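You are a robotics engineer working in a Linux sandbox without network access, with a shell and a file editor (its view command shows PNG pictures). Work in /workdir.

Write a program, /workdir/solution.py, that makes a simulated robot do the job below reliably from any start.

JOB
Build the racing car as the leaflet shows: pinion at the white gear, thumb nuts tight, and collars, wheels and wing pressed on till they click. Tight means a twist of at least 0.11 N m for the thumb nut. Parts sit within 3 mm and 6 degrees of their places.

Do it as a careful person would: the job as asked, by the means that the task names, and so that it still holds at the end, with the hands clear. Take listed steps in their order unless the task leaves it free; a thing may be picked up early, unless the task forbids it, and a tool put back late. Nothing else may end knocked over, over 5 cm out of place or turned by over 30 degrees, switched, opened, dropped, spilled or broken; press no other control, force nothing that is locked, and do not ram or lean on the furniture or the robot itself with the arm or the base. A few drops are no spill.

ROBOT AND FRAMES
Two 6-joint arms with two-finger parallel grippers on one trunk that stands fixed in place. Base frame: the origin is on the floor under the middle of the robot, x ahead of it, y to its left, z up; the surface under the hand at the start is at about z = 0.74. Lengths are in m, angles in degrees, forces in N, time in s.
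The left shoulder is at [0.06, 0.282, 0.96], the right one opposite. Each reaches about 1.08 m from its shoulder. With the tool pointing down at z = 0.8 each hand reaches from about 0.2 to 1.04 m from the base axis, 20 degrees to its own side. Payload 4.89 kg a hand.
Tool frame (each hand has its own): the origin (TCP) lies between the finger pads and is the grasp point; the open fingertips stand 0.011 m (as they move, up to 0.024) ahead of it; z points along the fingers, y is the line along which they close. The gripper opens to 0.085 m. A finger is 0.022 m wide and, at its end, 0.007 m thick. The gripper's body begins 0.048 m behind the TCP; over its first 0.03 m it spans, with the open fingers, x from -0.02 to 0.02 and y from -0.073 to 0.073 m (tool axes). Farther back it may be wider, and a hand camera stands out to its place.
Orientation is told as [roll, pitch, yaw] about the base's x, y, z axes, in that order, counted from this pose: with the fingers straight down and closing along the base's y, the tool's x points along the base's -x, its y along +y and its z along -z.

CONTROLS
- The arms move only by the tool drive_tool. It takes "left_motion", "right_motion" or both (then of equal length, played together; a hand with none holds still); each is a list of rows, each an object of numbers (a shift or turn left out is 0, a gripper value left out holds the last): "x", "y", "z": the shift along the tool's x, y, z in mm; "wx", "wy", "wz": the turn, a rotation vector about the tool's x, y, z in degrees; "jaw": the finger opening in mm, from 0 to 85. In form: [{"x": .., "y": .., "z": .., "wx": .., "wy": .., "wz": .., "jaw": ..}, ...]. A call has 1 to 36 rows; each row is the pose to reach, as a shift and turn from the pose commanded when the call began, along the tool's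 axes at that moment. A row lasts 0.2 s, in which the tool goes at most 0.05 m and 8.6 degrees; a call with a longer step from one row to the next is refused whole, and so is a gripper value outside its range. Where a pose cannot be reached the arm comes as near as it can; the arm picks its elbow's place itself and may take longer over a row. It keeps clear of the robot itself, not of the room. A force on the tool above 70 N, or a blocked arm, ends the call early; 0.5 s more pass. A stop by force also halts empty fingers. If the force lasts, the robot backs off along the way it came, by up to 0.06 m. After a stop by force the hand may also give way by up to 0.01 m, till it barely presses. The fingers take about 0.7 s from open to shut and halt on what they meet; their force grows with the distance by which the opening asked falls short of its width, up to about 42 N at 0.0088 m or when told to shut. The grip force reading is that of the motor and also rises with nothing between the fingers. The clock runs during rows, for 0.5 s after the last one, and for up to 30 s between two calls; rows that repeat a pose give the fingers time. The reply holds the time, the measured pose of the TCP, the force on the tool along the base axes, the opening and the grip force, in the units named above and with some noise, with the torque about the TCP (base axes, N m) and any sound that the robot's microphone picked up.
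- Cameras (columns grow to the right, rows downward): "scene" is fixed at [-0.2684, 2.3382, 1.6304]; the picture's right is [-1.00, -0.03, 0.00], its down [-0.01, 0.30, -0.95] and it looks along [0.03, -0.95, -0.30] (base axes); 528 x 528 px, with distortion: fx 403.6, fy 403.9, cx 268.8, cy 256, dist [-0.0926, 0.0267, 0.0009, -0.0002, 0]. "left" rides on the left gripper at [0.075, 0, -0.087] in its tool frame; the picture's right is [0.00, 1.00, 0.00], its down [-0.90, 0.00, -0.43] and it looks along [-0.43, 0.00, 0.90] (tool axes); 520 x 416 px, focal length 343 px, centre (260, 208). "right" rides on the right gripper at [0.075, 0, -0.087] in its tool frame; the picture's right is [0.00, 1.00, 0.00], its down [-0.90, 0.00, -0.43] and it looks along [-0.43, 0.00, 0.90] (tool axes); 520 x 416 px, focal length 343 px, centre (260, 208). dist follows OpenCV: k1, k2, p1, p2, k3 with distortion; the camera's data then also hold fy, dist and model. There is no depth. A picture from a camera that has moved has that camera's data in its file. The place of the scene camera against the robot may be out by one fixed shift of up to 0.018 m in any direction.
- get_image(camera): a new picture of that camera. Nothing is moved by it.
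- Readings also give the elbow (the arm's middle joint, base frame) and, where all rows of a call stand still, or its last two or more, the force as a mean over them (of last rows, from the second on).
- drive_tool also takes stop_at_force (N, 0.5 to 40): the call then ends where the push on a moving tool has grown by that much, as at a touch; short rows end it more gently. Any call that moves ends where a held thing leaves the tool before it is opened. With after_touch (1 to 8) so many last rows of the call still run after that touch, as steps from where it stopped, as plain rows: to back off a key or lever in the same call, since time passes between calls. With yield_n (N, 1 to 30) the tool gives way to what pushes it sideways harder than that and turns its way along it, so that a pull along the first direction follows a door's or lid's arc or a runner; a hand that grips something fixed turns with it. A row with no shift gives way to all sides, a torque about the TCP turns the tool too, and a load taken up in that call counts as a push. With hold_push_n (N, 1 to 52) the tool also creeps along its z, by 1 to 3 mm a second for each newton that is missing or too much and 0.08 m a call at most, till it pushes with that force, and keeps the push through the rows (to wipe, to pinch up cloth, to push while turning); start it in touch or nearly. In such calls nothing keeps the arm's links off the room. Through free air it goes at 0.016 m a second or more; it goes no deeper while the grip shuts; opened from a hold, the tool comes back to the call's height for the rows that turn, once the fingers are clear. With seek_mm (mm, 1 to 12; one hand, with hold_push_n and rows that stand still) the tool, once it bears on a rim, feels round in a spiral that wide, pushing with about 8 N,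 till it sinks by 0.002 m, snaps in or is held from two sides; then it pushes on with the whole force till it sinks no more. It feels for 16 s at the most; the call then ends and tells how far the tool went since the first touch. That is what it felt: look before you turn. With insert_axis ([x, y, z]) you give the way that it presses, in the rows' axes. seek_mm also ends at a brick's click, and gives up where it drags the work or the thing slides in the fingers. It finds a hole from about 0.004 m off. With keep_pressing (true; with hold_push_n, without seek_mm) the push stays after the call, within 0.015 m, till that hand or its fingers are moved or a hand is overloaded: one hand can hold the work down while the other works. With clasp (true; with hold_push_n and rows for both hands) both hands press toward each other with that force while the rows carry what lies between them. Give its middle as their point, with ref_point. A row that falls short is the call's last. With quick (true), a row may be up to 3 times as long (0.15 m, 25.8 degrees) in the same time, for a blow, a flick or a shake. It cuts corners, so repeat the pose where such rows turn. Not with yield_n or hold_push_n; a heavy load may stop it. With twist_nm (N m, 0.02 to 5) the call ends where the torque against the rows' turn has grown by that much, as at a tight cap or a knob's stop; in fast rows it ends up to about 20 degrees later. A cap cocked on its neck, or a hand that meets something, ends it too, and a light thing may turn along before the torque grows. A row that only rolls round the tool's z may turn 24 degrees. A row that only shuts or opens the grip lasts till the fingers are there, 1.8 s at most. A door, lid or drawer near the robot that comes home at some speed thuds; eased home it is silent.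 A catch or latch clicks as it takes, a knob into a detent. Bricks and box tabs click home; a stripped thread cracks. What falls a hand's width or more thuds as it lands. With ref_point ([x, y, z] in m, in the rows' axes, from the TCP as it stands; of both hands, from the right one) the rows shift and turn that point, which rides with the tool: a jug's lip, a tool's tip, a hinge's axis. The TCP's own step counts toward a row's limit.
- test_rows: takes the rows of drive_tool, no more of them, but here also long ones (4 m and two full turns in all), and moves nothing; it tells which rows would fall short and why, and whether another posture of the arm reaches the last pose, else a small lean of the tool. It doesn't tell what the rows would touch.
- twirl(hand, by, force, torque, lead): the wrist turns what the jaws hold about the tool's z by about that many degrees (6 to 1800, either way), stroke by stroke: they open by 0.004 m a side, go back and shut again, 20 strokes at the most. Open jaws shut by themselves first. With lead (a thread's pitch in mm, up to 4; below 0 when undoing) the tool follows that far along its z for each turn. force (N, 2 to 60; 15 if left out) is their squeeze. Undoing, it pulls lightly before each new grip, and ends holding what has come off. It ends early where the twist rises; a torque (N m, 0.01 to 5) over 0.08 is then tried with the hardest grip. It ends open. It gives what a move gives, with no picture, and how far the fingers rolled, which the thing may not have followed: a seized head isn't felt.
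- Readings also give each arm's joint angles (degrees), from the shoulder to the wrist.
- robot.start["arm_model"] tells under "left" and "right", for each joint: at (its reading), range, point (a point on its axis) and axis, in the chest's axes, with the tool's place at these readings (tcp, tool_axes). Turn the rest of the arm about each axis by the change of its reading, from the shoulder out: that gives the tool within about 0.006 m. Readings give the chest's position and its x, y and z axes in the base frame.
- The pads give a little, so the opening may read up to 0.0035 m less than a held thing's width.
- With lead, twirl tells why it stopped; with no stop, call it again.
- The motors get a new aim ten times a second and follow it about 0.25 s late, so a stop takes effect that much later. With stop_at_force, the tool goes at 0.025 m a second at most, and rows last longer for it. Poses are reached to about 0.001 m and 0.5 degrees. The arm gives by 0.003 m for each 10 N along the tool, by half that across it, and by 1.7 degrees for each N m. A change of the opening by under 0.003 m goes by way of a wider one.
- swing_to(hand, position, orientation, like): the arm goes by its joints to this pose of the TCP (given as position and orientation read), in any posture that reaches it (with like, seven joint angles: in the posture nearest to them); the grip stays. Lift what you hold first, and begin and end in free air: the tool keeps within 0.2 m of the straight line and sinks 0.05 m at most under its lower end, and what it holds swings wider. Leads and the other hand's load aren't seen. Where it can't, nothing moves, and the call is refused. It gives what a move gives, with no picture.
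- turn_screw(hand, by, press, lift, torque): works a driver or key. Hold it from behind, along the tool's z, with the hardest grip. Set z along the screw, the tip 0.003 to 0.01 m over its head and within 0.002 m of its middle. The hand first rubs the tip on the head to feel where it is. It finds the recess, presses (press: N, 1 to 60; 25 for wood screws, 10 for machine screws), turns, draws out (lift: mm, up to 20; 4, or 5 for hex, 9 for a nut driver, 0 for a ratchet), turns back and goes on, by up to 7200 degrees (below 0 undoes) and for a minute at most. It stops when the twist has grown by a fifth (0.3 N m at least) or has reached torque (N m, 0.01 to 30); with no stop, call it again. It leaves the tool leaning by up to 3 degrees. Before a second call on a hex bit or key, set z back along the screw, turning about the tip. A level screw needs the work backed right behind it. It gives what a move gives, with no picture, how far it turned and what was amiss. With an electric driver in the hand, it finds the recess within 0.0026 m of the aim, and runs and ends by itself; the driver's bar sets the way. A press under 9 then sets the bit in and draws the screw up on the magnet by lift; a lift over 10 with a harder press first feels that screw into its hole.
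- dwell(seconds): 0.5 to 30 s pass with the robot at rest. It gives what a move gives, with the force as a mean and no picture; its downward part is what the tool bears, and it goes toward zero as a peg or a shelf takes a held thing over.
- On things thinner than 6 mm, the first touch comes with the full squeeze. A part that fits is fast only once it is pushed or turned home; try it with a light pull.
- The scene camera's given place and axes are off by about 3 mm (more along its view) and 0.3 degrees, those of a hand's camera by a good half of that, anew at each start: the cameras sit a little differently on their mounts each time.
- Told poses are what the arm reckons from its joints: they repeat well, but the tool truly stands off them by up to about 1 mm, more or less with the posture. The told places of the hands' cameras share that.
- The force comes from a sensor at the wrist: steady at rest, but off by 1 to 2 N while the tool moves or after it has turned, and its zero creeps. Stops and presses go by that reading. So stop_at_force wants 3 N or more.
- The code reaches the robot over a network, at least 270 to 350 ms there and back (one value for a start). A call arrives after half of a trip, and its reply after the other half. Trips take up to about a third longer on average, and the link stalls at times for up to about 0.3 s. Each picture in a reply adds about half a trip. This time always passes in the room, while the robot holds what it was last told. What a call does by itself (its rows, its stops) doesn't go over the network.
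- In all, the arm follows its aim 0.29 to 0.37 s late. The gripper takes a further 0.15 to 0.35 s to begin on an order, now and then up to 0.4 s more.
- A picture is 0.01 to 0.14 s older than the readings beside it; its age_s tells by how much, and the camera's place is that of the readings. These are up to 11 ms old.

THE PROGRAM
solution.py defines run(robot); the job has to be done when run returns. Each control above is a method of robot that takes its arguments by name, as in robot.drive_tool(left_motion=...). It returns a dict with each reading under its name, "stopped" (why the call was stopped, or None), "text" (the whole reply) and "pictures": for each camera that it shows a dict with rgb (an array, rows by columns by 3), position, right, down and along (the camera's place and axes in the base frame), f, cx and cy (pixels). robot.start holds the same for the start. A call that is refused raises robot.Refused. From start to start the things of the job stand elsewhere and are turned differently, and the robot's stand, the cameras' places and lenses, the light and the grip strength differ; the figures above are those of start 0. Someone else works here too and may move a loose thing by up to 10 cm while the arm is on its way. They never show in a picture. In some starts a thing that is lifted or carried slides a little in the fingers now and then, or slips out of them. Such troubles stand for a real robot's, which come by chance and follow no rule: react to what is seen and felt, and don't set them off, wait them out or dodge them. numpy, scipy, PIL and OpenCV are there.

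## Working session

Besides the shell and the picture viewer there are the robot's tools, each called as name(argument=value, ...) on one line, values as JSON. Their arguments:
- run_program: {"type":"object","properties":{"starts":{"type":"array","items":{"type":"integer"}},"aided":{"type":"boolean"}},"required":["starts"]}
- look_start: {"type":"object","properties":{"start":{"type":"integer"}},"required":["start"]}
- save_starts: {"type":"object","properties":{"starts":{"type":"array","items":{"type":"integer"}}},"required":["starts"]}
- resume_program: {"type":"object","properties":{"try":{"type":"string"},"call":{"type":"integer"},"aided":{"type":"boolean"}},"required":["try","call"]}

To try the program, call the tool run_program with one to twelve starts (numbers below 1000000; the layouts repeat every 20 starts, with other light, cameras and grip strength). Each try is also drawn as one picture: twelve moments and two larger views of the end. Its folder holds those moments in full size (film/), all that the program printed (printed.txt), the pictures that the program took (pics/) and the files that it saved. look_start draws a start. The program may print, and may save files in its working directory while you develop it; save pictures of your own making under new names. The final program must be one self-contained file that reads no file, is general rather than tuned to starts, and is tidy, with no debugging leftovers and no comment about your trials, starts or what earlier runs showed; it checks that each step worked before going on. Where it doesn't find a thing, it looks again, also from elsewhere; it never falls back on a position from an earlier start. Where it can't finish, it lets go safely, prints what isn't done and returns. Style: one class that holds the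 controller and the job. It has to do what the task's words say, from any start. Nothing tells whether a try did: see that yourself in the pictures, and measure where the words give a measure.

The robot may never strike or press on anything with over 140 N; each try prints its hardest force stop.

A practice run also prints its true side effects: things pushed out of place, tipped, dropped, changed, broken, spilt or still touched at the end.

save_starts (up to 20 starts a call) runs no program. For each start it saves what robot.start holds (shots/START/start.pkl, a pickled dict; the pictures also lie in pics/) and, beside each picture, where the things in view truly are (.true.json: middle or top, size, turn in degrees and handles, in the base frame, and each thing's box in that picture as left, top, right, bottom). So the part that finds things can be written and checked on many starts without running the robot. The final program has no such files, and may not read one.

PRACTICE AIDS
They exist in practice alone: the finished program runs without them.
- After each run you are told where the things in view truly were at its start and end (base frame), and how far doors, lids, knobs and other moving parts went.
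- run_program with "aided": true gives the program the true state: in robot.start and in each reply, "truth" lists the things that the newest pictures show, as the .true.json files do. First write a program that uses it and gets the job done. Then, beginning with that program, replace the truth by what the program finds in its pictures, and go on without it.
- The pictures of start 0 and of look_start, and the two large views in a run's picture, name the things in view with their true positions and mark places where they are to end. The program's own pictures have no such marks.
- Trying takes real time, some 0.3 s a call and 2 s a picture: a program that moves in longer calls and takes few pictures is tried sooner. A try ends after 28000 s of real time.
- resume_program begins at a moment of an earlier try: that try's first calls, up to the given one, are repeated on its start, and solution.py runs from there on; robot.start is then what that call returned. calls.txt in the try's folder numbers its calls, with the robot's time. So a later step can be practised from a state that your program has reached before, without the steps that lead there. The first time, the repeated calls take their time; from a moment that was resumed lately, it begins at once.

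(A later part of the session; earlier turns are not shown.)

```bash
cd /workdir && ls && wc -l src/*.py && cat mk.sh && cat src/a_geo.py src/b_models.py
```

```text
__pycache__
a.txt
ba.py
base.py
bias.py
col.py
dev1.py
dev2.py
dev_base.py
dev_clumsy.py
dev_torque.py
drops.py
dv.py
e1.py
ed.py
fin.py
fit_ch.py
fit_f.py
fit_p.py
inh.py
jam.py
mk.sh
mont.py
mounts.npy
o.png
old
pics
pj.sh
runs
shots
solution.py
src
src_012
src_014
src_018
st.sh
start0
stops.py
t1.py
t10.py
t11.py
t12.py
t13.py
t14.py
t15.py
t16.py
t17.py
t18.py
t19.py
t2.py
t20.py
t21.py
t3.py
t4.py
t4a.txt
t4b.txt
t5.py
t6.py
t7.py
t8.pkl
t8.py
t9.py
truth.py
u.py
v
whites.pkl
  202 src/a_geo.py
  133 src/b_models.py
  441 src/c_vision.py
  342 src/d_plan.py
  466 src/e_job.py
 1584 total
#!/bin/sh
cd /workdir; cat src/[a-y]_*.py "$@" > solution.py; python -m py_compile solution.py
"""Builds the 1:12 racing car of the leaflet with two arms and their hand cameras.

Lengths are in mm and angles in degrees.  A pose is a 4 x 4 matrix.  The car's frame has
its origin on top of the chassis plate, x towards the white gear, y to the rear, z up.
"""
import functools
import heapq
import itertools
from types import SimpleNamespace

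import cv2
import numpy as np
from scipy.spatial import ConvexHull
from scipy.spatial.transform import Rotation

HANDS = ("left", "right")
EX, EY, EZ = np.eye(3)


# ---------------------------------------------------------------- poses

def shift(x=0.0, y=0.0, z=0.0):
    pose = np.eye(4)
    pose[:3, 3] = x, y, z
    return pose


def turn(x=0.0, y=0.0, z=0.0):
    """The turn by the rotation vector (x, y, z)."""
    pose = np.eye(4)
    pose[:3, :3] = cv2.Rodrigues(np.radians([x, y, z]))[0]
    return pose


def inverse(pose):
    out = np.eye(4)
    out[:3, :3] = pose[:3, :3].T
    out[:3, 3] = -pose[:3, 3] @ pose[:3, :3]
    return out


def apply(pose, points):
    return points @ pose[:3, :3].T + pose[:3, 3]


def rotation_vector(pose):
    return Rotation.from_matrix(pose[:3, :3]).as_rotvec(degrees=True)


def gap(a, b):
    """Distance and angle between two poses."""
    cosine = (np.sum(a[:3, :3] * b[:3, :3]) - 1) / 2
    return np.linalg.norm(a[:3, 3] - b[:3, 3]), np.degrees(np.arccos(np.clip(cosine, -1, 1)))


def between(a, b, step, swing):
    """Evenly spaced poses after a, up to and including b."""
    length, angle = gap(a, b)
    count = int(np.ceil(max(length / step, angle / swing, 1)))
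    move = inverse(a) @ b
    vector = rotation_vector(move)
    return [a @ shift(*(move[:3, 3] * k / count)) @ turn(*(vector * k / count))
            for k in range(1, count + 1)]


def heading(vector):
    return np.degrees(np.arctan2(vector[1], vector[0]))


# ---------------------------------------------------------------- solid models

def box(xs, ys, zs, colour):
    return np.array(list(itertools.product(xs, ys, zs)), float), colour


def prism(outline, axis, ends, colour):
    """A convex outline in the two other axes, drawn out along one axis."""
    return np.vstack([np.insert(np.array(outline, float), axis, end, 1) for end in ends]), colour


def lathe(centre, axis, profile, colour):
    """A convex body of revolution; the profile lists (place along the axis, radius)."""
    sides = 32 if max(radius for _, radius in profile) > 5 else 16
    angles = np.arange(sides) * 2 * np.pi / sides
    circle = np.c_[np.cos(angles), np.sin(angles)] * (1 + 1.6 / sides ** 2)
    return np.vstack([np.insert(centre + radius * circle, axis, at, 1)
                      for at, radius in profile]), colour


def rod(centre, radius, axis, ends, colour):
    return lathe(centre, axis, [(end, radius) for end in ends], colour)


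def rounded(half_x, half_y, radius):
    return [((half_x - radius + radius * np.cos(a)) * sx, (half_y - radius + radius * np.sin(a)) * sy)
            for a in np.linspace(0, np.pi / 2, 5) for sx in (-1, 1) for sy in (-1, 1)]


def mirrored(*solids, axis=0):
    flip = 1 - 2 * np.eye(3)[axis]
    return [(points * side, colour) for points, colour in solids for side in (1, flip)]


def make_shape(*solids, spacing=2.0):
    """A union of coloured convex solids, with samples of its edges and of its skin."""
    hulls = [ConvexHull(points) for points, _ in solids]
    planes = [np.unique(hull.equations.round(5), axis=0) for hull in hulls]
    shape = SimpleNamespace(solids=[points for points, _ in solids],
                            colours=np.array([colour for _, colour in solids]),
                            planes=np.vstack(planes).astype(np.float32),
                            first_plane=np.cumsum([0] + [len(p) for p in planes[:-1]]))
    shape.corners = np.vstack(shape.solids)
    shape.radius = np.linalg.norm(shape.corners, axis=1).max()
    sample_edges(shape, hulls, spacing)
    sample_skin(shape, hulls, spacing * 1.5)
    shape.points = np.vstack([shape.skin, shape.edge[shape.edge_sharp], shape.corners])
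    return shape


def sample_edges(shape, hulls, spacing):
    rows = []
    for index, hull in enumerate(hulls):
        for face, corner in itertools.product(range(len(hull.simplices)), range(3)):
            other = hull.neighbors[face, corner]
            normals = hull.equations[[face, other], :3]
            if other < face or normals[0] @ normals[1] > 0.9999:
                continue
            a, b = hull.points[np.delete(hull.simplices[face], corner)]
            length = np.linalg.norm(b - a)
            count = max(1, int(length / spacing))
            rows += [[*(a + (b - a) * (k + 0.5) / count), *((b - a) / length), *normals.ravel(), index]
                     for k in range(count)]
    rows = np.array(rows)
    alike = shape.colours[rows[:, 12].astype(int), None] == shape.colours
    across = 0.2 * (rows[:, 6:9] - rows[:, 9:12])
    flush = np.minimum(depths(shape, rows[:, :3] + across), depths(shape, rows[:, :3] - across)) < -0.02
    rows = rows[~(flush & alike).any(1)]
    shape.edge, shape.edge_along, shape.side_a, shape.side_b = np.split(rows[:, :12], 4, axis=1)
    shape.edge_sharp = np.sum(shape.side_a * shape.side_b, 1) < 0.6


def sample_skin(shape, hulls, spacing):
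    faces = np.vstack([hull.points[hull.simplices] for hull in hulls])
    normals = np.vstack([hull.equations[:, :3] for hull in hulls])
    owner = np.repeat(np.arange(len(hulls)), [len(hull.simplices) for hull in hulls])
    sides = faces[:, 1:] - faces[:, :1]
    area = np.cumsum(np.linalg.norm(np.cross(sides[:, 0], sides[:, 1]), axis=1) / 2)
    chosen = np.searchsorted(area, np.arange(0.5, area[-1] / spacing ** 2) * spacing ** 2)
    mix = np.arange(len(chosen))[:, None] * [0.7549, 0.5698] % 1
    mix = np.where(mix.sum(1, keepdims=True) > 1, 1 - mix, mix)
    points = faces[chosen, 0] + np.einsum("nk,nkd->nd", mix, sides[chosen])
    outside = distance(shape, points + 0.03 * normals[chosen]) > 0
    shape.skin, shape.skin_normal = points[outside], normals[chosen][outside]
    shape.skin_colour = shape.colours[owner[chosen][outside]]


def depths(shape, points):
    """For each point and solid, how far the point lies outside the solid's faces."""
    heights = points.astype(np.float32) @ shape.planes[:, :3].T + shape.planes[:, 3]
    return np.maximum.reduceat(heights, shape.first_plane, axis=1)


def distance(shape, points):
    return depths(shape, points).min(1)


def lowest(shape, pose):
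    return apply(pose, shape.corners)[:, 2].min()


def hides(shape, points, eye, grow=-0.04):
    """Which points the shape, grown by so much, hides from the eye."""
    normals, offsets = shape.planes[:, :3], shape.planes[:, 3] - np.float32(grow)
    near = points.astype(np.float32) @ normals.T + offsets
    slope = near - (normals @ eye.astype(np.float32) + offsets)
    cut = near / np.where(np.abs(slope) < 1e-6, np.float32(1e-6), slope)
    enter = np.maximum.reduceat(np.where(slope > -1e-6, cut, 0), shape.first_plane, axis=1)
    leave = np.minimum.reduceat(np.where(slope > -1e-6, 1, cut), shape.first_plane, axis=1)
    return (np.maximum(enter, 0) < np.minimum(leave, 1)).any(1)


def thinned(index, most):
    return index if len(index) <= most else index[np.linspace(0, len(index) - 1, most).astype(int)]


def edges_seen(shape, eye, most):
    """Indices of edge samples that show from the eye, and which of them are outline."""
    sight = eye - shape.edge
    front_a, front_b = (np.einsum("nd,nd->n", sight, side) > 0 for side in (shape.side_a, shape.side_b))
    outline = front_a != front_b
    index = thinned(np.flatnonzero(outline | (front_a & shape.edge_sharp)), most)
    index = index[~hides(shape, shape.edge[index], eye)]
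    return index, outline[index]


def skin_seen(shape, eye, most):
    sight = eye - shape.skin
    facing = np.einsum("nd,nd->n", sight, shape.skin_normal) > 0.3 * np.linalg.norm(sight, axis=1)
    index = thinned(np.flatnonzero(facing & (shape.skin_colour != ANY)), most)
    return index[~hides(shape, shape.skin[index], eye)]


# ---------------------------------------------------------------- the kit

(BLACK, GREY, WHITE, RED, ORANGE, BRASS, YELLOW, GREEN, CYAN, BLUE, PURPLE,
 BENCH, BLUE_MAT, GREEN_MAT, ANY) = range(15)

TABLE_Z = 740.0
PLATE_Z = 767.7


def rim(x, y, half_x, half_y, wall, height, colour):
    xs, ys = (x - half_x - wall, x + half_x + wall), (y - half_y - wall, y + half_y + wall)
    return [box((xs[0], xs[0] + wall), ys, (0, height), colour),
            box((xs[1] - wall, xs[1]), ys, (0, height), colour),
            box(xs, (ys[0], ys[0] + wall), (0, height), colour),
            box(xs, (ys[1] - wall, ys[1]), (0, height), colour)]


def both_sides(outline, middle=0.0):
    return [(middle + side * a, b) for a, b in outline for side in (-1, 1)]


CHASSIS = make_shape(
    prism(both_sides([(30, -79.7), (42, -65.8), (42, 120), (14, 136)]), 2, (-2.2, 0), GREY),
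    box((-30, 30), (-136, -70), (-2.2, 0), GREY),
    box((-62, 62), (0, 52), (-2.2, 0), GREY),
    *rim(0, -60, 18.8, 8.8, 2.2, 6.3, ORANGE),
    *rim(-20.8, -24, 13.8, 10.8, 2.0, 3.5, GREY),
    *rim(20.8, -24, 16.8, 14.8, 2.0, 3.5, GREY),
    *mirrored(
        box((47.3, 50.5), (14.3, 37.7), (0, 5.2), ORANGE),
        box((22, 40), (50.2, 52), (0, 5.2), ORANGE),
        box((22, 40), (0, 1.8), (0, 5.2), ORANGE),
        box((25.5, 28.5), (68, 86), (0, 10.6), ORANGE),
        prism(both_sides([(13.7, 0), (13.7, 12), (11.2, 21.9), (5, 25.4)], 105), 0, (40, 45), ORANGE),
        rod((55, 26), 2.4, 2, (0, 32.7), ANY),
        lathe((22, -122), 2, [(0, 3), (36.6, 3), (37.6, 2.2)], WHITE),
        prism([(14, -103), (14, -79), (53, -87), (53, -95)], 2, (0, 4), BLACK),
        prism([(20, 4), (26, 4), (49, 16), (49, 22), (20, 7)], 1, (-94.5, -87.5), BLACK),
        box((48, 55.5), (-95.8, -86.2), (3, 21.7), BLACK),
        rod((51.5, -91), 2.3, 2, (21.7, 29), ANY),
        rod((-91, 15), 2.6, 0, (55.5, 70.7), ANY),
        rod((105, 15), 2.6, 0, (45, 60), ANY)),
    *[prism([(80 + side * y, z) for y, z in [(7, 0), (7, 2), (20, 12.2), (20, 0)]], 0, (-21, 21), ORANGE)
      for side in (-1, 1)],
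    box((-21, 21), (71, 89), (0, 2), ORANGE),
    rod((105, 15), 3, 0, (-40, 40), BLACK),
    rod((105, 15), 17.8, 0, (29.4, 35.6), WHITE),
    box((-6.7, 6.7), (121.7, 134.7), (0, 42), BLACK),
    box((-4, 4), (124.2, 132.2), (42, 52.2), ANY),
    spacing=3.0)

STAND = make_shape(box((-62, 62), (-29, 81), (-28, -24), WHITE), box((-52, 52), (-11, 63), (-24, 6), WHITE), spacing=8.0)
LEAFLETS = make_shape(*[prism([(168, -28), (325, 244), (355, 244), (390, -28)], 0, ends, WHITE)
                        for ends in ((-236, 236), (490, 700))], spacing=12.0)
CHOCK = make_shape(box((-24, 24), (-16, 16), (-25, -19), WHITE), spacing=4.0)


def wheel_shape(half):
    return make_shape(lathe((0, 0), 0, [(-half, 20.4), (1.5 - half, 21.9), (half - 1.5, 21.9), (half, 20.4)], BLACK),
                      rod((0, 0), 17.6, 0, (-half - 0.1, half + 0.1), YELLOW))


SHAPES = dict(
    motor=make_shape(
        *mirrored(rod((0, 0), 17.85, 0, (17.5, 24), BLACK)),
        rod((0, 0), 17.85, 0, (-17.5, 17.5), PURPLE),
        rod((0, 0), 6.7, 0, (29.4, 35.4), BRASS)),
    controller=make_shape(
        prism(rounded(16, 14, 1.5), 2, (-10, 3), BLUE),
        prism(rounded(12.5, 12.5, 2), 2, (3, 10.2), BLACK), spacing=1.5),
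    receiver=make_shape(
        prism(rounded(12.9, 9.9, 1.5), 2, (-7.3, 7.3), GREEN),
        box((-6.7, 7), (-5.7, 1.8), (7, 7.4), ANY),
        *[box((x - 1.9, x + 1.9), (4.6, 8.4), (7, 7.4), ANY) for x in (-7.5, -2.5, 2.5, 7.5)], spacing=1.5),
    servo=make_shape(
        box((-17.6, 17.6), (-7.6, 7.6), (-13, -5.6), BLACK),
        box((-17.6, 17.6), (-7.6, 7.6), (-5.6, 6), RED),
        box((-17.6, 17.6), (-7.6, 7.6), (6, 12.9), BLACK),
        prism(np.add(rounded(4, 9.1, 3.5), (8.8, -4.8)), 2, (15.3, 17.5), WHITE), spacing=1.5),
    battery=make_shape(
        prism(rounded(46.6, 23.6, 2.5), 2, (-9, 8.9), ANY),
        prism(rounded(46.4, 23.4, 2.5), 2, (8, 9), WHITE)),
    brace=make_shape(
        prism(rounded(64, 8, 5.2), 2, (-2.5, 2.3), RED),
        prism(rounded(21.9, 6.9, 2.5), 2, (2.3, 8.5), RED),
        *mirrored(rod((55, 0), 3, 2, (-2.6, 2.4), ANY))),
    nut=make_shape(rod((0, 0), 8.15, 2, (-5, 5), BRASS), rod((0, 0), 2.6, 2, (-5.1, 5.1), ANY), spacing=1.0),
    bumper=make_shape(
        prism(rounded(48, 14, 8), 2, (-7.4, 7.4), GREY),
        *mirrored(rod((22, 0), 3.5, 2, (-7.5, 7.5), BLACK))),
    collar=make_shape(rod((0, 0), 6.9, 2, (-4.1, 4.1), CYAN), rod((0, 0), 3.6, 2, (-4.2, 4.2), ANY), spacing=1.0),
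    narrow=wheel_shape(12.9),
    wide=wheel_shape(18.9),
    wing=make_shape(
        *mirrored(prism([(-17.3, -13), (17.3, -13), (17.3, 13), (13, 13), (-17.3, 7.2)], 0, (55, 57), WHITE)),
        prism([(-16, 3.5), (-16, 1.5), (3, 3), (3, 5)], 0, (-55, 55), RED),
        prism([(14.6, 10.9), (14.6, 8.9), (3, 3), (3, 5)], 0, (-55, 55), RED),
        box((-6.6, 6.6), (-7, 6.2), (-12.8, 3), ANY)),
)


# ---------------------------------------------------------------- the robot

OPEN = 85
CAMERA = shift(75, 0, -87) @ turn(y=-25.48) @ turn(z=90)


def tip_depth(jaw):
    """How far the fingertips stand ahead of the TCP at this opening."""
    return np.sqrt(57.2 ** 2 - (jaw / 2 - 6) ** 2) - 32.7


def finger_solids(inner, tip):
    pad = [(x, z + tip - 20) for x, z in rounded(10.9, 20, 4.6) if z > 0] + both_sides([(11.05, tip - 37.5)])
    back = np.add([(5, -6), (11.7, -6), (13.7, -11), (13.7, -36), (5, -36)], (inner, tip))
    return mirrored(prism(pad, 1, (inner, inner + 6.7), BLACK), prism(back, 0, (-6.65, 6.65), BLACK), axis=1)


@functools.lru_cache(maxsize=None)
def gripper_shape(jaw):
    inner, tip = jaw / 2, tip_depth(jaw)
    linkage = [(inner + 1, tip - 37), (inner + 14, tip - 37), (inner + 32, tip - 48), (62 + 0.13 * jaw, -78),
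               (50, -100), (12, -100), (inner, tip - 52)]
    return make_shape(*finger_solids(inner, tip),
                      *mirrored(prism(linkage, 0, (-13.5, 13.5), BLACK), axis=1),
                      box((-20, 20), (-inner - 14, inner + 14), (-80, tip - 50), BLACK),
                      prism(rounded(40, 44, 30), 2, (-300, -76), BLACK),
                      box((-56, 97), (-24, 24), (-122, -85), BLACK), spacing=8.0)


OPEN_FINGERS = make_shape(*finger_solids(42.86, 11.43), spacing=1.5)
```

```bash
cd /workdir && cat src/d_plan.py
```

```text
# ---------------------------------------------------------------- the leaflet's steps

DOWN = turn(y=180)


def pinch(width, beyond, headings=(0, 180), centre=(0, 0, 0), rolls=(0,), cost=0.0, aside=(), proper=True):
    """Ways to grip across one width of a part, as (cost, width, proper, tool pose in the part's frame).

    The fingers close along the part's y, turned by a heading about its z and by a roll about its x.
    They lean about that line, and their tips reach beyond the centre by one of the given lengths.
    Grips aside of the centre or askew aren't proper: they only bring a part to a better spot.
    """
    variants = [(0, 0)] + [(along, 0) for along in aside] + [(0, -10), (0, 10)] * bool(aside)
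    return [(cost + rank + 0.12 * abs(lean) + 0.06 * abs(roll - rolls[0]) + 0.08 * abs(along) + 0.2 * abs(askew),
             width, proper and not (along or askew),
             shift(*centre) @ turn(x=roll) @ shift(*turn(z=yaw % 180)[:3, 0] * along) @ turn(z=yaw) @ turn(x=askew)
             @ DOWN @ turn(y=lean) @ shift(z=depth - tip_depth(width)))
            for yaw in headings for roll in rolls for rank, depth in enumerate(beyond) for along, askew in variants
            for lean in (*range(-180, 180, 15), -8, 8, -22, 22, -38, 38, -52, 52)]


def by_corners(width, angle, beyond):
    return pinch(width, beyond, (angle, -angle, 180 + angle, 180 - angle), cost=4, aside=(-6, -3, 3, 6), proper=False)


def make_kind(name, keys, area, least, period, grips, tumbles=(), round_about=None, chock=0, reversible=False):
    """A kind of part: how it may lie on the bench, how to find it there, and how to grip it.

    It is sought by patches of its key colours with an area in the given range, and has to reach
    the least score.  Upright, it looks the same again after a turn by the period (0: by any turn).
    The tumbles are its other ways to lie, with their periods; each can be turned into an earlier one.
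    """
    shape, symmetries = SHAPES[name], [np.eye(4)]
    if round_about is not None:
        symmetries = [turn(*(round_about * angle)) for angle in range(0, 360, 15)]
    elif period == 180:
        symmetries.append(turn(z=180))
    if reversible:
        symmetries += [turn(x=180) @ symmetry for symmetry in symmetries]
    rolls = [turn(x=angle) for angle in range(0, 360, 1 if round_about is EX else 180 if reversible else 360)]
    rests = [(shift(z=TABLE_Z - lowest(shape, pose)) @ pose, period) for pose, period in [(np.eye(4), period), *tumbles]]
    if chock:
        rests.insert(0, (shift(z=chock) @ rests[0][0], period))
    costs, widths, proper, poses = map(np.array, zip(*grips))
    return SimpleNamespace(name=name, shape=shape, keys=keys, area=area, least=least, rests=rests,
                           is_wheel=bool(chock), symmetries=np.array(symmetries), rolls=np.array(rolls),
                           grips=poses, grip_costs=costs, grip_widths=widths, proper=proper)


def righted(kind, pose):
    """Of the poses in which a part looks the same, the most upright one."""
    return max(pose @ kind.rolls, key=lambda twin: twin[2, 2])


ACROSS, ALL_ROUND = (90, 270), range(0, 360, 30)
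ON_SIDES = [(turn(x=90), 360), (turn(x=-90), 360), (turn(y=90), 360), (turn(y=-90), 360)]
ON_RIM, ON_END, ON_TOP = [(turn(x=90), 180)], [(turn(y=-90), 0)], [(turn(x=180), 360)]
WHEEL_GRIPS = [grip for yaw, cost in ((0, 0), (180, 2))
               for grip in pinch(44, (8,), (yaw,), rolls=(0, -15, 15, -30, 30), cost=cost)]
END_PLATE_GRIPS = [grip for x in (-56, 56) for width, roll in ((34.6, 0), (26, 90))
                   for grip in pinch(width, (10, 6, 2, -1), centre=(x, 0, 0), rolls=(roll,), cost=3, proper=False)]
KINDS = {kind.name: kind for kind in (
    make_kind("motor", [PURPLE], (300, 2500), 0.22, 360, pinch(35.5, (3.5,), rolls=(7,), aside=(-15, 15)), ON_END, EX),
    make_kind("wing", [RED], (1200, 5500), 0.27, 360,
              pinch(32, (6,), centre=(0, -0.7, 6), rolls=(0, 14), aside=(-40, -20, 20, 40)) + END_PLATE_GRIPS,
              ON_SIDES[::-1] + [(turn(x=169.2), 360)]),
    make_kind("brace", [RED], (700, 3500), 0.33, 180, pinch(16, (1.2, -0.4, -1.8, -3.2), aside=(-45, -25, 25, 45))),
    make_kind("receiver", [GREEN], (80, 1100), 0.27, 360,
              pinch(20, (2, 0, -2), aside=(-14, -7, 7, 14))
              + pinch(26, (2, 0, -2), ACROSS, cost=0.5, aside=(-12, -6, 6, 12))
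              + by_corners(31.5, 52, (5, 2)), ON_SIDES + ON_TOP),
    make_kind("controller", [BLUE], (80, 1600), 0.2, 180,
              pinch(28, (3.5, 1.5, 0), aside=(-18, -12, -6, 6, 12, 18))
              + pinch(32, (3.5, 1.5, 0), ACROSS, cost=0.2, aside=(-16, -11, -6, 6, 11, 16))
              + by_corners(41.5, 49, (5, 2)), ON_SIDES[::2] + ON_TOP),
    make_kind("collar", [CYAN], (30, 400), 0.26, 0, pinch(14, (2.6, 1, -0.4, -1.6), ALL_ROUND),
              ON_RIM, EZ, reversible=True),
    make_kind("nut", [BRASS], (60, 500), 0.3, 0, pinch(17, (2.6, 1, -0.4, -1.6), ALL_ROUND),
              ON_RIM, EZ, reversible=True),
    make_kind("wide", [BLACK], (600, 3200), 0.33, 180, WHEEL_GRIPS, ON_END, EX, chock=3),
    make_kind("narrow", [BLACK], (500, 2500), 0.33, 180, WHEEL_GRIPS, ON_END, EX, chock=3),
    make_kind("servo", [RED, GREY], (40, 1300), 0.2, 360, pinch(36, (3, 0, -2), ACROSS, aside=(-10, -5, 5, 10))
              + pinch(15.5, (3, 0, -3), aside=(-12, -6, 6, 12), proper=False),
              ON_SIDES + [(turn(x=180) @ turn(y=11.6), 360)]),
    make_kind("bumper", [GREY], (1000, 4500), 0.33, 180, pinch(28, (4, 2, 0), aside=(-34, -18, 18, 34)),
              reversible=True),
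    make_kind("battery", [WHITE], (250, 6000), 0.33, 180, pinch(47, (2, 0), centre=(-33, 0, 0), aside=(-10, 33))),
)}


def make_step(name, seat, entry, force=7, fastening=None, way=-EZ):
    """A part's seat in the car's frame, how far from there it first engages, and the push and way that put it on."""
    facing = turn(z=180) if way[0] > 0 else np.eye(4)
    return SimpleNamespace(kind=KINDS[name], seat=shift(*seat) @ facing, entry=entry, force=force,
                           fastening=fastening, way=way)


STEPS = [
    make_step("motor", (0, 80, 19.2), 10),
    make_step("controller", (20.3, -24, 10), 4),
    make_step("receiver", (-20.8, -24, 7.3), 4),
    make_step("servo", (0, -60, 13), 6.3),
    make_step("battery", (0, 26, 9), 5.2),
    make_step("brace", (0, 26, 20.5), 15),
    *[make_step("nut", (55 * side, 26, 28), 10, fastening="screw") for side in (1, -1)],
    make_step("bumper", (0, -122, 7.4), 38, 3),
    *[make_step("collar", (22 * side, -122, 20), 22, 3, "click") for side in (1, -1)],
    *[make_step("narrow", (69.5 * side, -91, 15), 14, 12, "click", -side * EX) for side in (1, -1)],
    *[make_step("wide", (65 * side, 105, 15), 14, 12, "click", -side * EX) for side in (1, -1)],
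    make_step("wing", (0, 129.1, 54.6), 10, 6, "click"),
]
SNUG_NM = 0.14
FIRM_NM = 0.26
PITCH = 0.8


# ---------------------------------------------------------------- reach and clearance

SIDES = {"left": 1, "right": -1}
LONGEST_STRETCH = 803
STEEPEST = 62


def posture(hand, tools):
    """For tool poses: the arm's bearing, the stretch and height of its forearm's end, and the wrist's roll."""
    wrist = tools[..., :3, 3] - 242 * tools[..., :3, 2] - (60, 420 * SIDES[hand], 960)
    offset = np.arcsin(np.minimum(134 / np.hypot(wrist[..., 0], wrist[..., 1]), 1))
    bearing = np.arctan2(wrist[..., 1], wrist[..., 0]) + SIDES[hand] * offset
    ahead = np.stack([np.cos(bearing), np.sin(bearing), 0 * bearing], -1)
    link = np.cross(tools[..., :3, 2], np.cross(EZ, ahead))
    link /= np.linalg.norm(link, axis=-1, keepdims=True) + 1e-9
    end = wrist - 100 * link
    roll = np.arctan2(-np.sum(tools[..., :3, 1] * link, -1), -np.sum(tools[..., :3, 0] * link, -1))
    return SimpleNamespace(bearing=np.degrees(bearing), stretch=np.hypot(np.sum(end * ahead, -1), end[..., 2]),
                           height=end[..., 2] + 960, roll=np.degrees(roll))


def slant(tools):
    return np.degrees(np.arccos(np.clip(-tools[..., 2, 2], -1, 1)))


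def effort(hand, tools, steepest=STEEPEST):
    """How awkward tool poses are for an arm; infinite where it can't take them, or not clear of the bench."""
    arm = posture(hand, tools)
    able = ((arm.stretch > 170) & (arm.stretch < LONGEST_STRETCH) & (np.abs(arm.roll) < 168)
            & (arm.height > TABLE_Z + 115) & (slant(tools) < steepest) & (SIDES[hand] * tools[..., 1, 3] > -230))
    return np.where(able, arm.stretch / 200 + np.maximum(arm.stretch - 760, 0) / 25
                    + np.maximum(260 - arm.stretch, 0) / 40 + (arm.roll / 130) ** 2 + 0.05 * slant(tools), np.inf)


def within_reach(hand, tool):
    """The tool pose, drawn in towards the shoulder as far as needed."""
    for _ in range(3):
        arm = posture(hand, tool)
        tool = shift(*turn(z=arm.bearing)[:3, 0] * min(0, LONGEST_STRETCH + 6 - arm.stretch)) @ tool
    return tool


def glide(hand, waypoints, step):
    """Poses through the waypoints, for which the wrist never rolls through the end of its range."""
    knots = []
    for tool in waypoints:
        lean = np.cross(-EZ, tool[:3, 2])
        lean *= slant(tool) / (np.linalg.norm(lean) + 1e-9)
        arm = posture(hand, tool)
        yaw = heading((turn(*-lean) @ tool @ DOWN)[:3, 0])
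        knots.append(np.r_[tool[:3, 3], lean[:2], yaw + 360 * round((arm.bearing + arm.roll - yaw) / 360)])
    path = []
    for a, b in zip(knots, knots[1:]):
        count = int(np.ceil(max(np.linalg.norm((b - a)[:3]) / step, np.linalg.norm((b - a)[3:]) / 7) - 0.01))
        path += [shift(*at[:3]) @ turn(*at[3:5]) @ turn(z=at[5]) @ DOWN for at in np.linspace(a, b, count + 1)[1:]]
    return [pose for a, b in zip([waypoints[0]] + path, path) for pose in between(a, b, step + 1, 7.8)]


def clearance(shape, pose, others):
    """The least distance from a shape to other (shape, pose) pairs, up to 30."""
    least, back = 30.0, inverse(pose)
    for other, other_pose in others:
        if gap(pose, other_pose)[0] < min(shape.radius, 170) + other.radius + 30:
            points = apply(back @ other_pose, other.points)
            points = points[np.all((points > shape.corners.min(0) - least) & (points < shape.corners.max(0) + least), 1)]
            if len(points):
                least = min(least, distance(shape, points).min())
    return least


def room_for(loads, tool, others):
    """The clearance of (shape, pose in the tool's frame) pairs with the tool at this pose."""
    return min(clearance(shape, tool @ pose, others) for shape, pose in loads)


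def finger_room(tool, jaws, others):
    """The gripper's clearance at each of these openings, also a little way back; negative if it is in the bench."""
    shapes = [gripper_shape(round(jaw)) for jaw in jaws]
    if lowest(shapes[0], tool) < TABLE_Z + 1:
        return -1.0
    room = 30.0
    for shape, back in [(shapes[0], 0), (shapes[1], 0), (shapes[1], 20), (shapes[1], 45)]:
        room = min(room, clearance(shape, tool @ shift(z=-back), others))
        if room < 0:
            break
    return room


def purchase(shape, grip, width):
    """How far inside the rims of both pads a part bears on them; zero if something on it juts into their way."""
    x, y, z = apply(inverse(grip), shape.points).T
    side, tip = 11 - np.abs(x), tip_depth(width) - z
    inside = np.min([side, tip, 0.7 * (side + tip) - 2], 0)
    juts = np.abs(y) > width / 2 + 3.5
    if (inside[juts] > -1.5).any():
        return 0.0
    y, inside = y[~juts], inside[~juts]
    return min(inside[y > y.max() - 2].max(), inside[y < y.min() + 2].max())


def plan_grip(kind, pose, goals, others, steepest=STEEPEST, relay=False, present=None):
    """The easiest way to take a part where it lies and set it at one of the goals, or None.

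    A grip in line with the present (hand, tool) is preferred.
    """
    picks = pose @ kind.symmetries[:, None] @ kind.grips
    places = shift(z=5 * relay) @ np.array(goals)[:, None] @ kind.grips
    setting = {hand: effort(hand, places, steepest) for hand in HANDS}
    options, rooms, best = [], {}, None
    for hand in HANDS:
        costs = effort(hand, picks) + kind.grip_costs + setting[hand].min(0) + np.where(kind.proper | relay, 0, np.inf)
        costs[1:] += 0.5
        if present and present[0] == hand:
            costs -= 1.5 * (np.sum(picks[..., :3, :3] * present[1][:3, :3], (2, 3)) > 2.98)
        options += [(costs[index], hand, *index) for index in zip(*np.nonzero(np.isfinite(costs)))]

    def room(tool, *jaws):
        key = (jaws, *tool[:3].round(2).ravel())
        if key not in rooms:
            rooms[key] = finger_room(tool, jaws, others)
        return rooms[key]

    for cost, hand, symmetry, grip in sorted(options):
        if best and cost >= best.cost:
            break
        width, tool, efforts = kind.grip_widths[grip], picks[symmetry, grip], setting[hand][:, grip]
        hold = 7 if kind.proper[grip] else purchase(kind.shape, kind.grips[grip], width)
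        if hold < 2.4 or room(tool, width, width + 6) < 0.8:
            continue
        goal = next((goals[index] for index in np.argsort(efforts)
                     if np.isfinite(efforts[index]) and room(places[index, grip], width, width + 5) > 0.3), None)
        for spare, penalty in ((14, 0), (6, 1.5)):
            free = room(tool, width, width + spare)
            total = cost + penalty + 0.6 * max(0, 5 - free) + 2 * max(0, 7 - hold)
            if goal is not None and free > 0.8 and (not best or total < best.cost):
                best = SimpleNamespace(cost=total, hand=hand, tool=tool, width=width, opening=width + spare,
                                       shape=kind.shape, in_hand=inverse(kind.grips[grip]), goal=goal, relay=relay)
    if best:
        best.way_out = way_out(loads_of(best), best.tool, others)
    return best if best and best.way_out else None


def loads_of(grip):
    return [(gripper_shape(round(grip.width)), np.eye(4)), (grip.shape, grip.in_hand)]


def way_out(loads, tool, others):
    """Tool poses that draw the loads out from under whatever overhangs them and then lift them, or None."""
    def room(x, y, z):
        return room_for(loads, shift(x, y, z) @ tool, others)

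    needed = min(room(0, 0, 2), 1.3) - 0.3
    ways, visited = [(0, [(0, 0, 2)])], {(0, 0)}
    while ways:
        cost, way = heapq.heappop(ways)
        x, y, z = way[-1]
        if all(room(x, y, z + rise) > (3 if x or y else needed) for rise in range(6, 60, 7)):
            return [shift(*at) @ tool for at in way + [(x, y, z + rise) for rise in range(4, 21, 4)]]
        for dx, dy in itertools.product((-4, 0, 4), repeat=2):
            if (x + dx, y + dy) not in visited and len(way) < 22:
                visited.add((x + dx, y + dy))
                free, at = max((room(*at), at) for at in ((x + dx, y + dy, z + dz) for dz in (0, 2, 4)))
                if free > needed:
                    heapq.heappush(ways, (cost + np.hypot(dx, dy) * (1 + 4 / max(free, 0.5)), way + [at]))
    return None


def plan_route(hand, here, goal, loads, others, step):
    """Tool poses up, over and down to the goal that keep the loads clear of the car and the leaflet."""
    routes = []
    for pull, rise in itertools.product((0, 60, 150), (0, 15, 30, 50, 80)):
        ends = []
        for tool in (here, goal):
            low = min(lowest(shape, tool @ pose) for shape, pose in loads)
            ends.append(within_reach(hand, shift(z=max(0, TABLE_Z + 60 + rise - low)) @ tool))
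        nearer = [shift(x=-np.clip(end[0, 3] - 500, 0, pull)) @ end for end in ends]
        needed = min(18, *(room_for(loads, shift(z=150) @ tool, others) - 1 for tool in (here, goal)))
        spare = min(room_for(loads, tool, others) for tool in [ends[0], *glide(hand, [ends[0], *nearer, ends[1]], 20)])
        routes.append((spare, glide(hand, [here, ends[0], *nearer, ends[1], goal], step) + [goal]))
        if spare > needed:
            break
    return max(routes, key=first)[1]


VIEWPOINTS = np.array([turn(z=yaw) @ DOWN @ turn(y=lean) @ CAMERA
                       for yaw in range(0, 360, 20) for lean in (-30, -15, 0, 15, 45)])


def plan_look(place, reach, others, eyes):
    """The easiest (hand, tool pose) whose camera has a clear sight of a place, from elsewhere than the given eyes."""
    cameras = shift(*place) @ VIEWPOINTS @ shift(z=-reach)
    tools = cameras @ inverse(CAMERA)
    sameness = sum(8 * np.exp(-(np.linalg.norm(cameras[:, :3, 3] - eye, axis=1) / (0.6 * reach)) ** 2) for eye in eyes)
    options = [(cost, hand, index) for hand in HANDS for index, cost in enumerate(effort(hand, tools) + sameness)]
    best = np.inf, None
    for cost, hand, index in sorted(options):
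        if cost >= best[0]:
            break
        cost += 14 * np.mean(~unhidden(place + level_grid(16, 8), cameras[index, :3, 3], others))
        if cost < best[0] and finger_room(tools[index], (OPEN, OPEN), others) > 20:
            best = cost, (hand, tools[index])
    return best[1]


def free_spots(views, near, radius, others):
    """Places, nearest first, where the pictures show nothing but the blue mat or the bench for this far around."""
    disc = level_grid(radius, 4)
    grounds = [cv2.medianBlur(cue_maps(view)[[BENCH, BLUE_MAT]].max(0), 9) for view in views]
    spots = [np.array([x, y, TABLE_Z]) for x in range(415, 860, 25) for y in range(-500, 501, 25)]
    for spot in sorted(spots, key=lambda spot: np.linalg.norm(spot - near)):
        bare = np.max([cues[pixel_index(view, project(view, spot + disc)[0])] for view, cues in zip(views, grounds)], 0)
        if np.mean(bare > 120) > 0.99 and all(
                np.linalg.norm((apply(pose, shape.points) - spot)[:, :2], axis=1).min() > radius + 15
                for shape, pose in others):
            yield spot


def next_try(misses):
    """The likeliest offset of an opening, across and along the camera's sight, given those at which it was missed."""
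    offsets = level_grid(3.5, 0.25)[:, :2]
    chance = np.exp(-np.linalg.norm(offsets / (0.9, 1.5), axis=1))
    for miss in misses:
        chance *= 1 - 0.9 * np.exp(-np.sum((offsets - miss) ** 2, 1) / 0.8 ** 2)
    return offsets[chance.argmax()]
```

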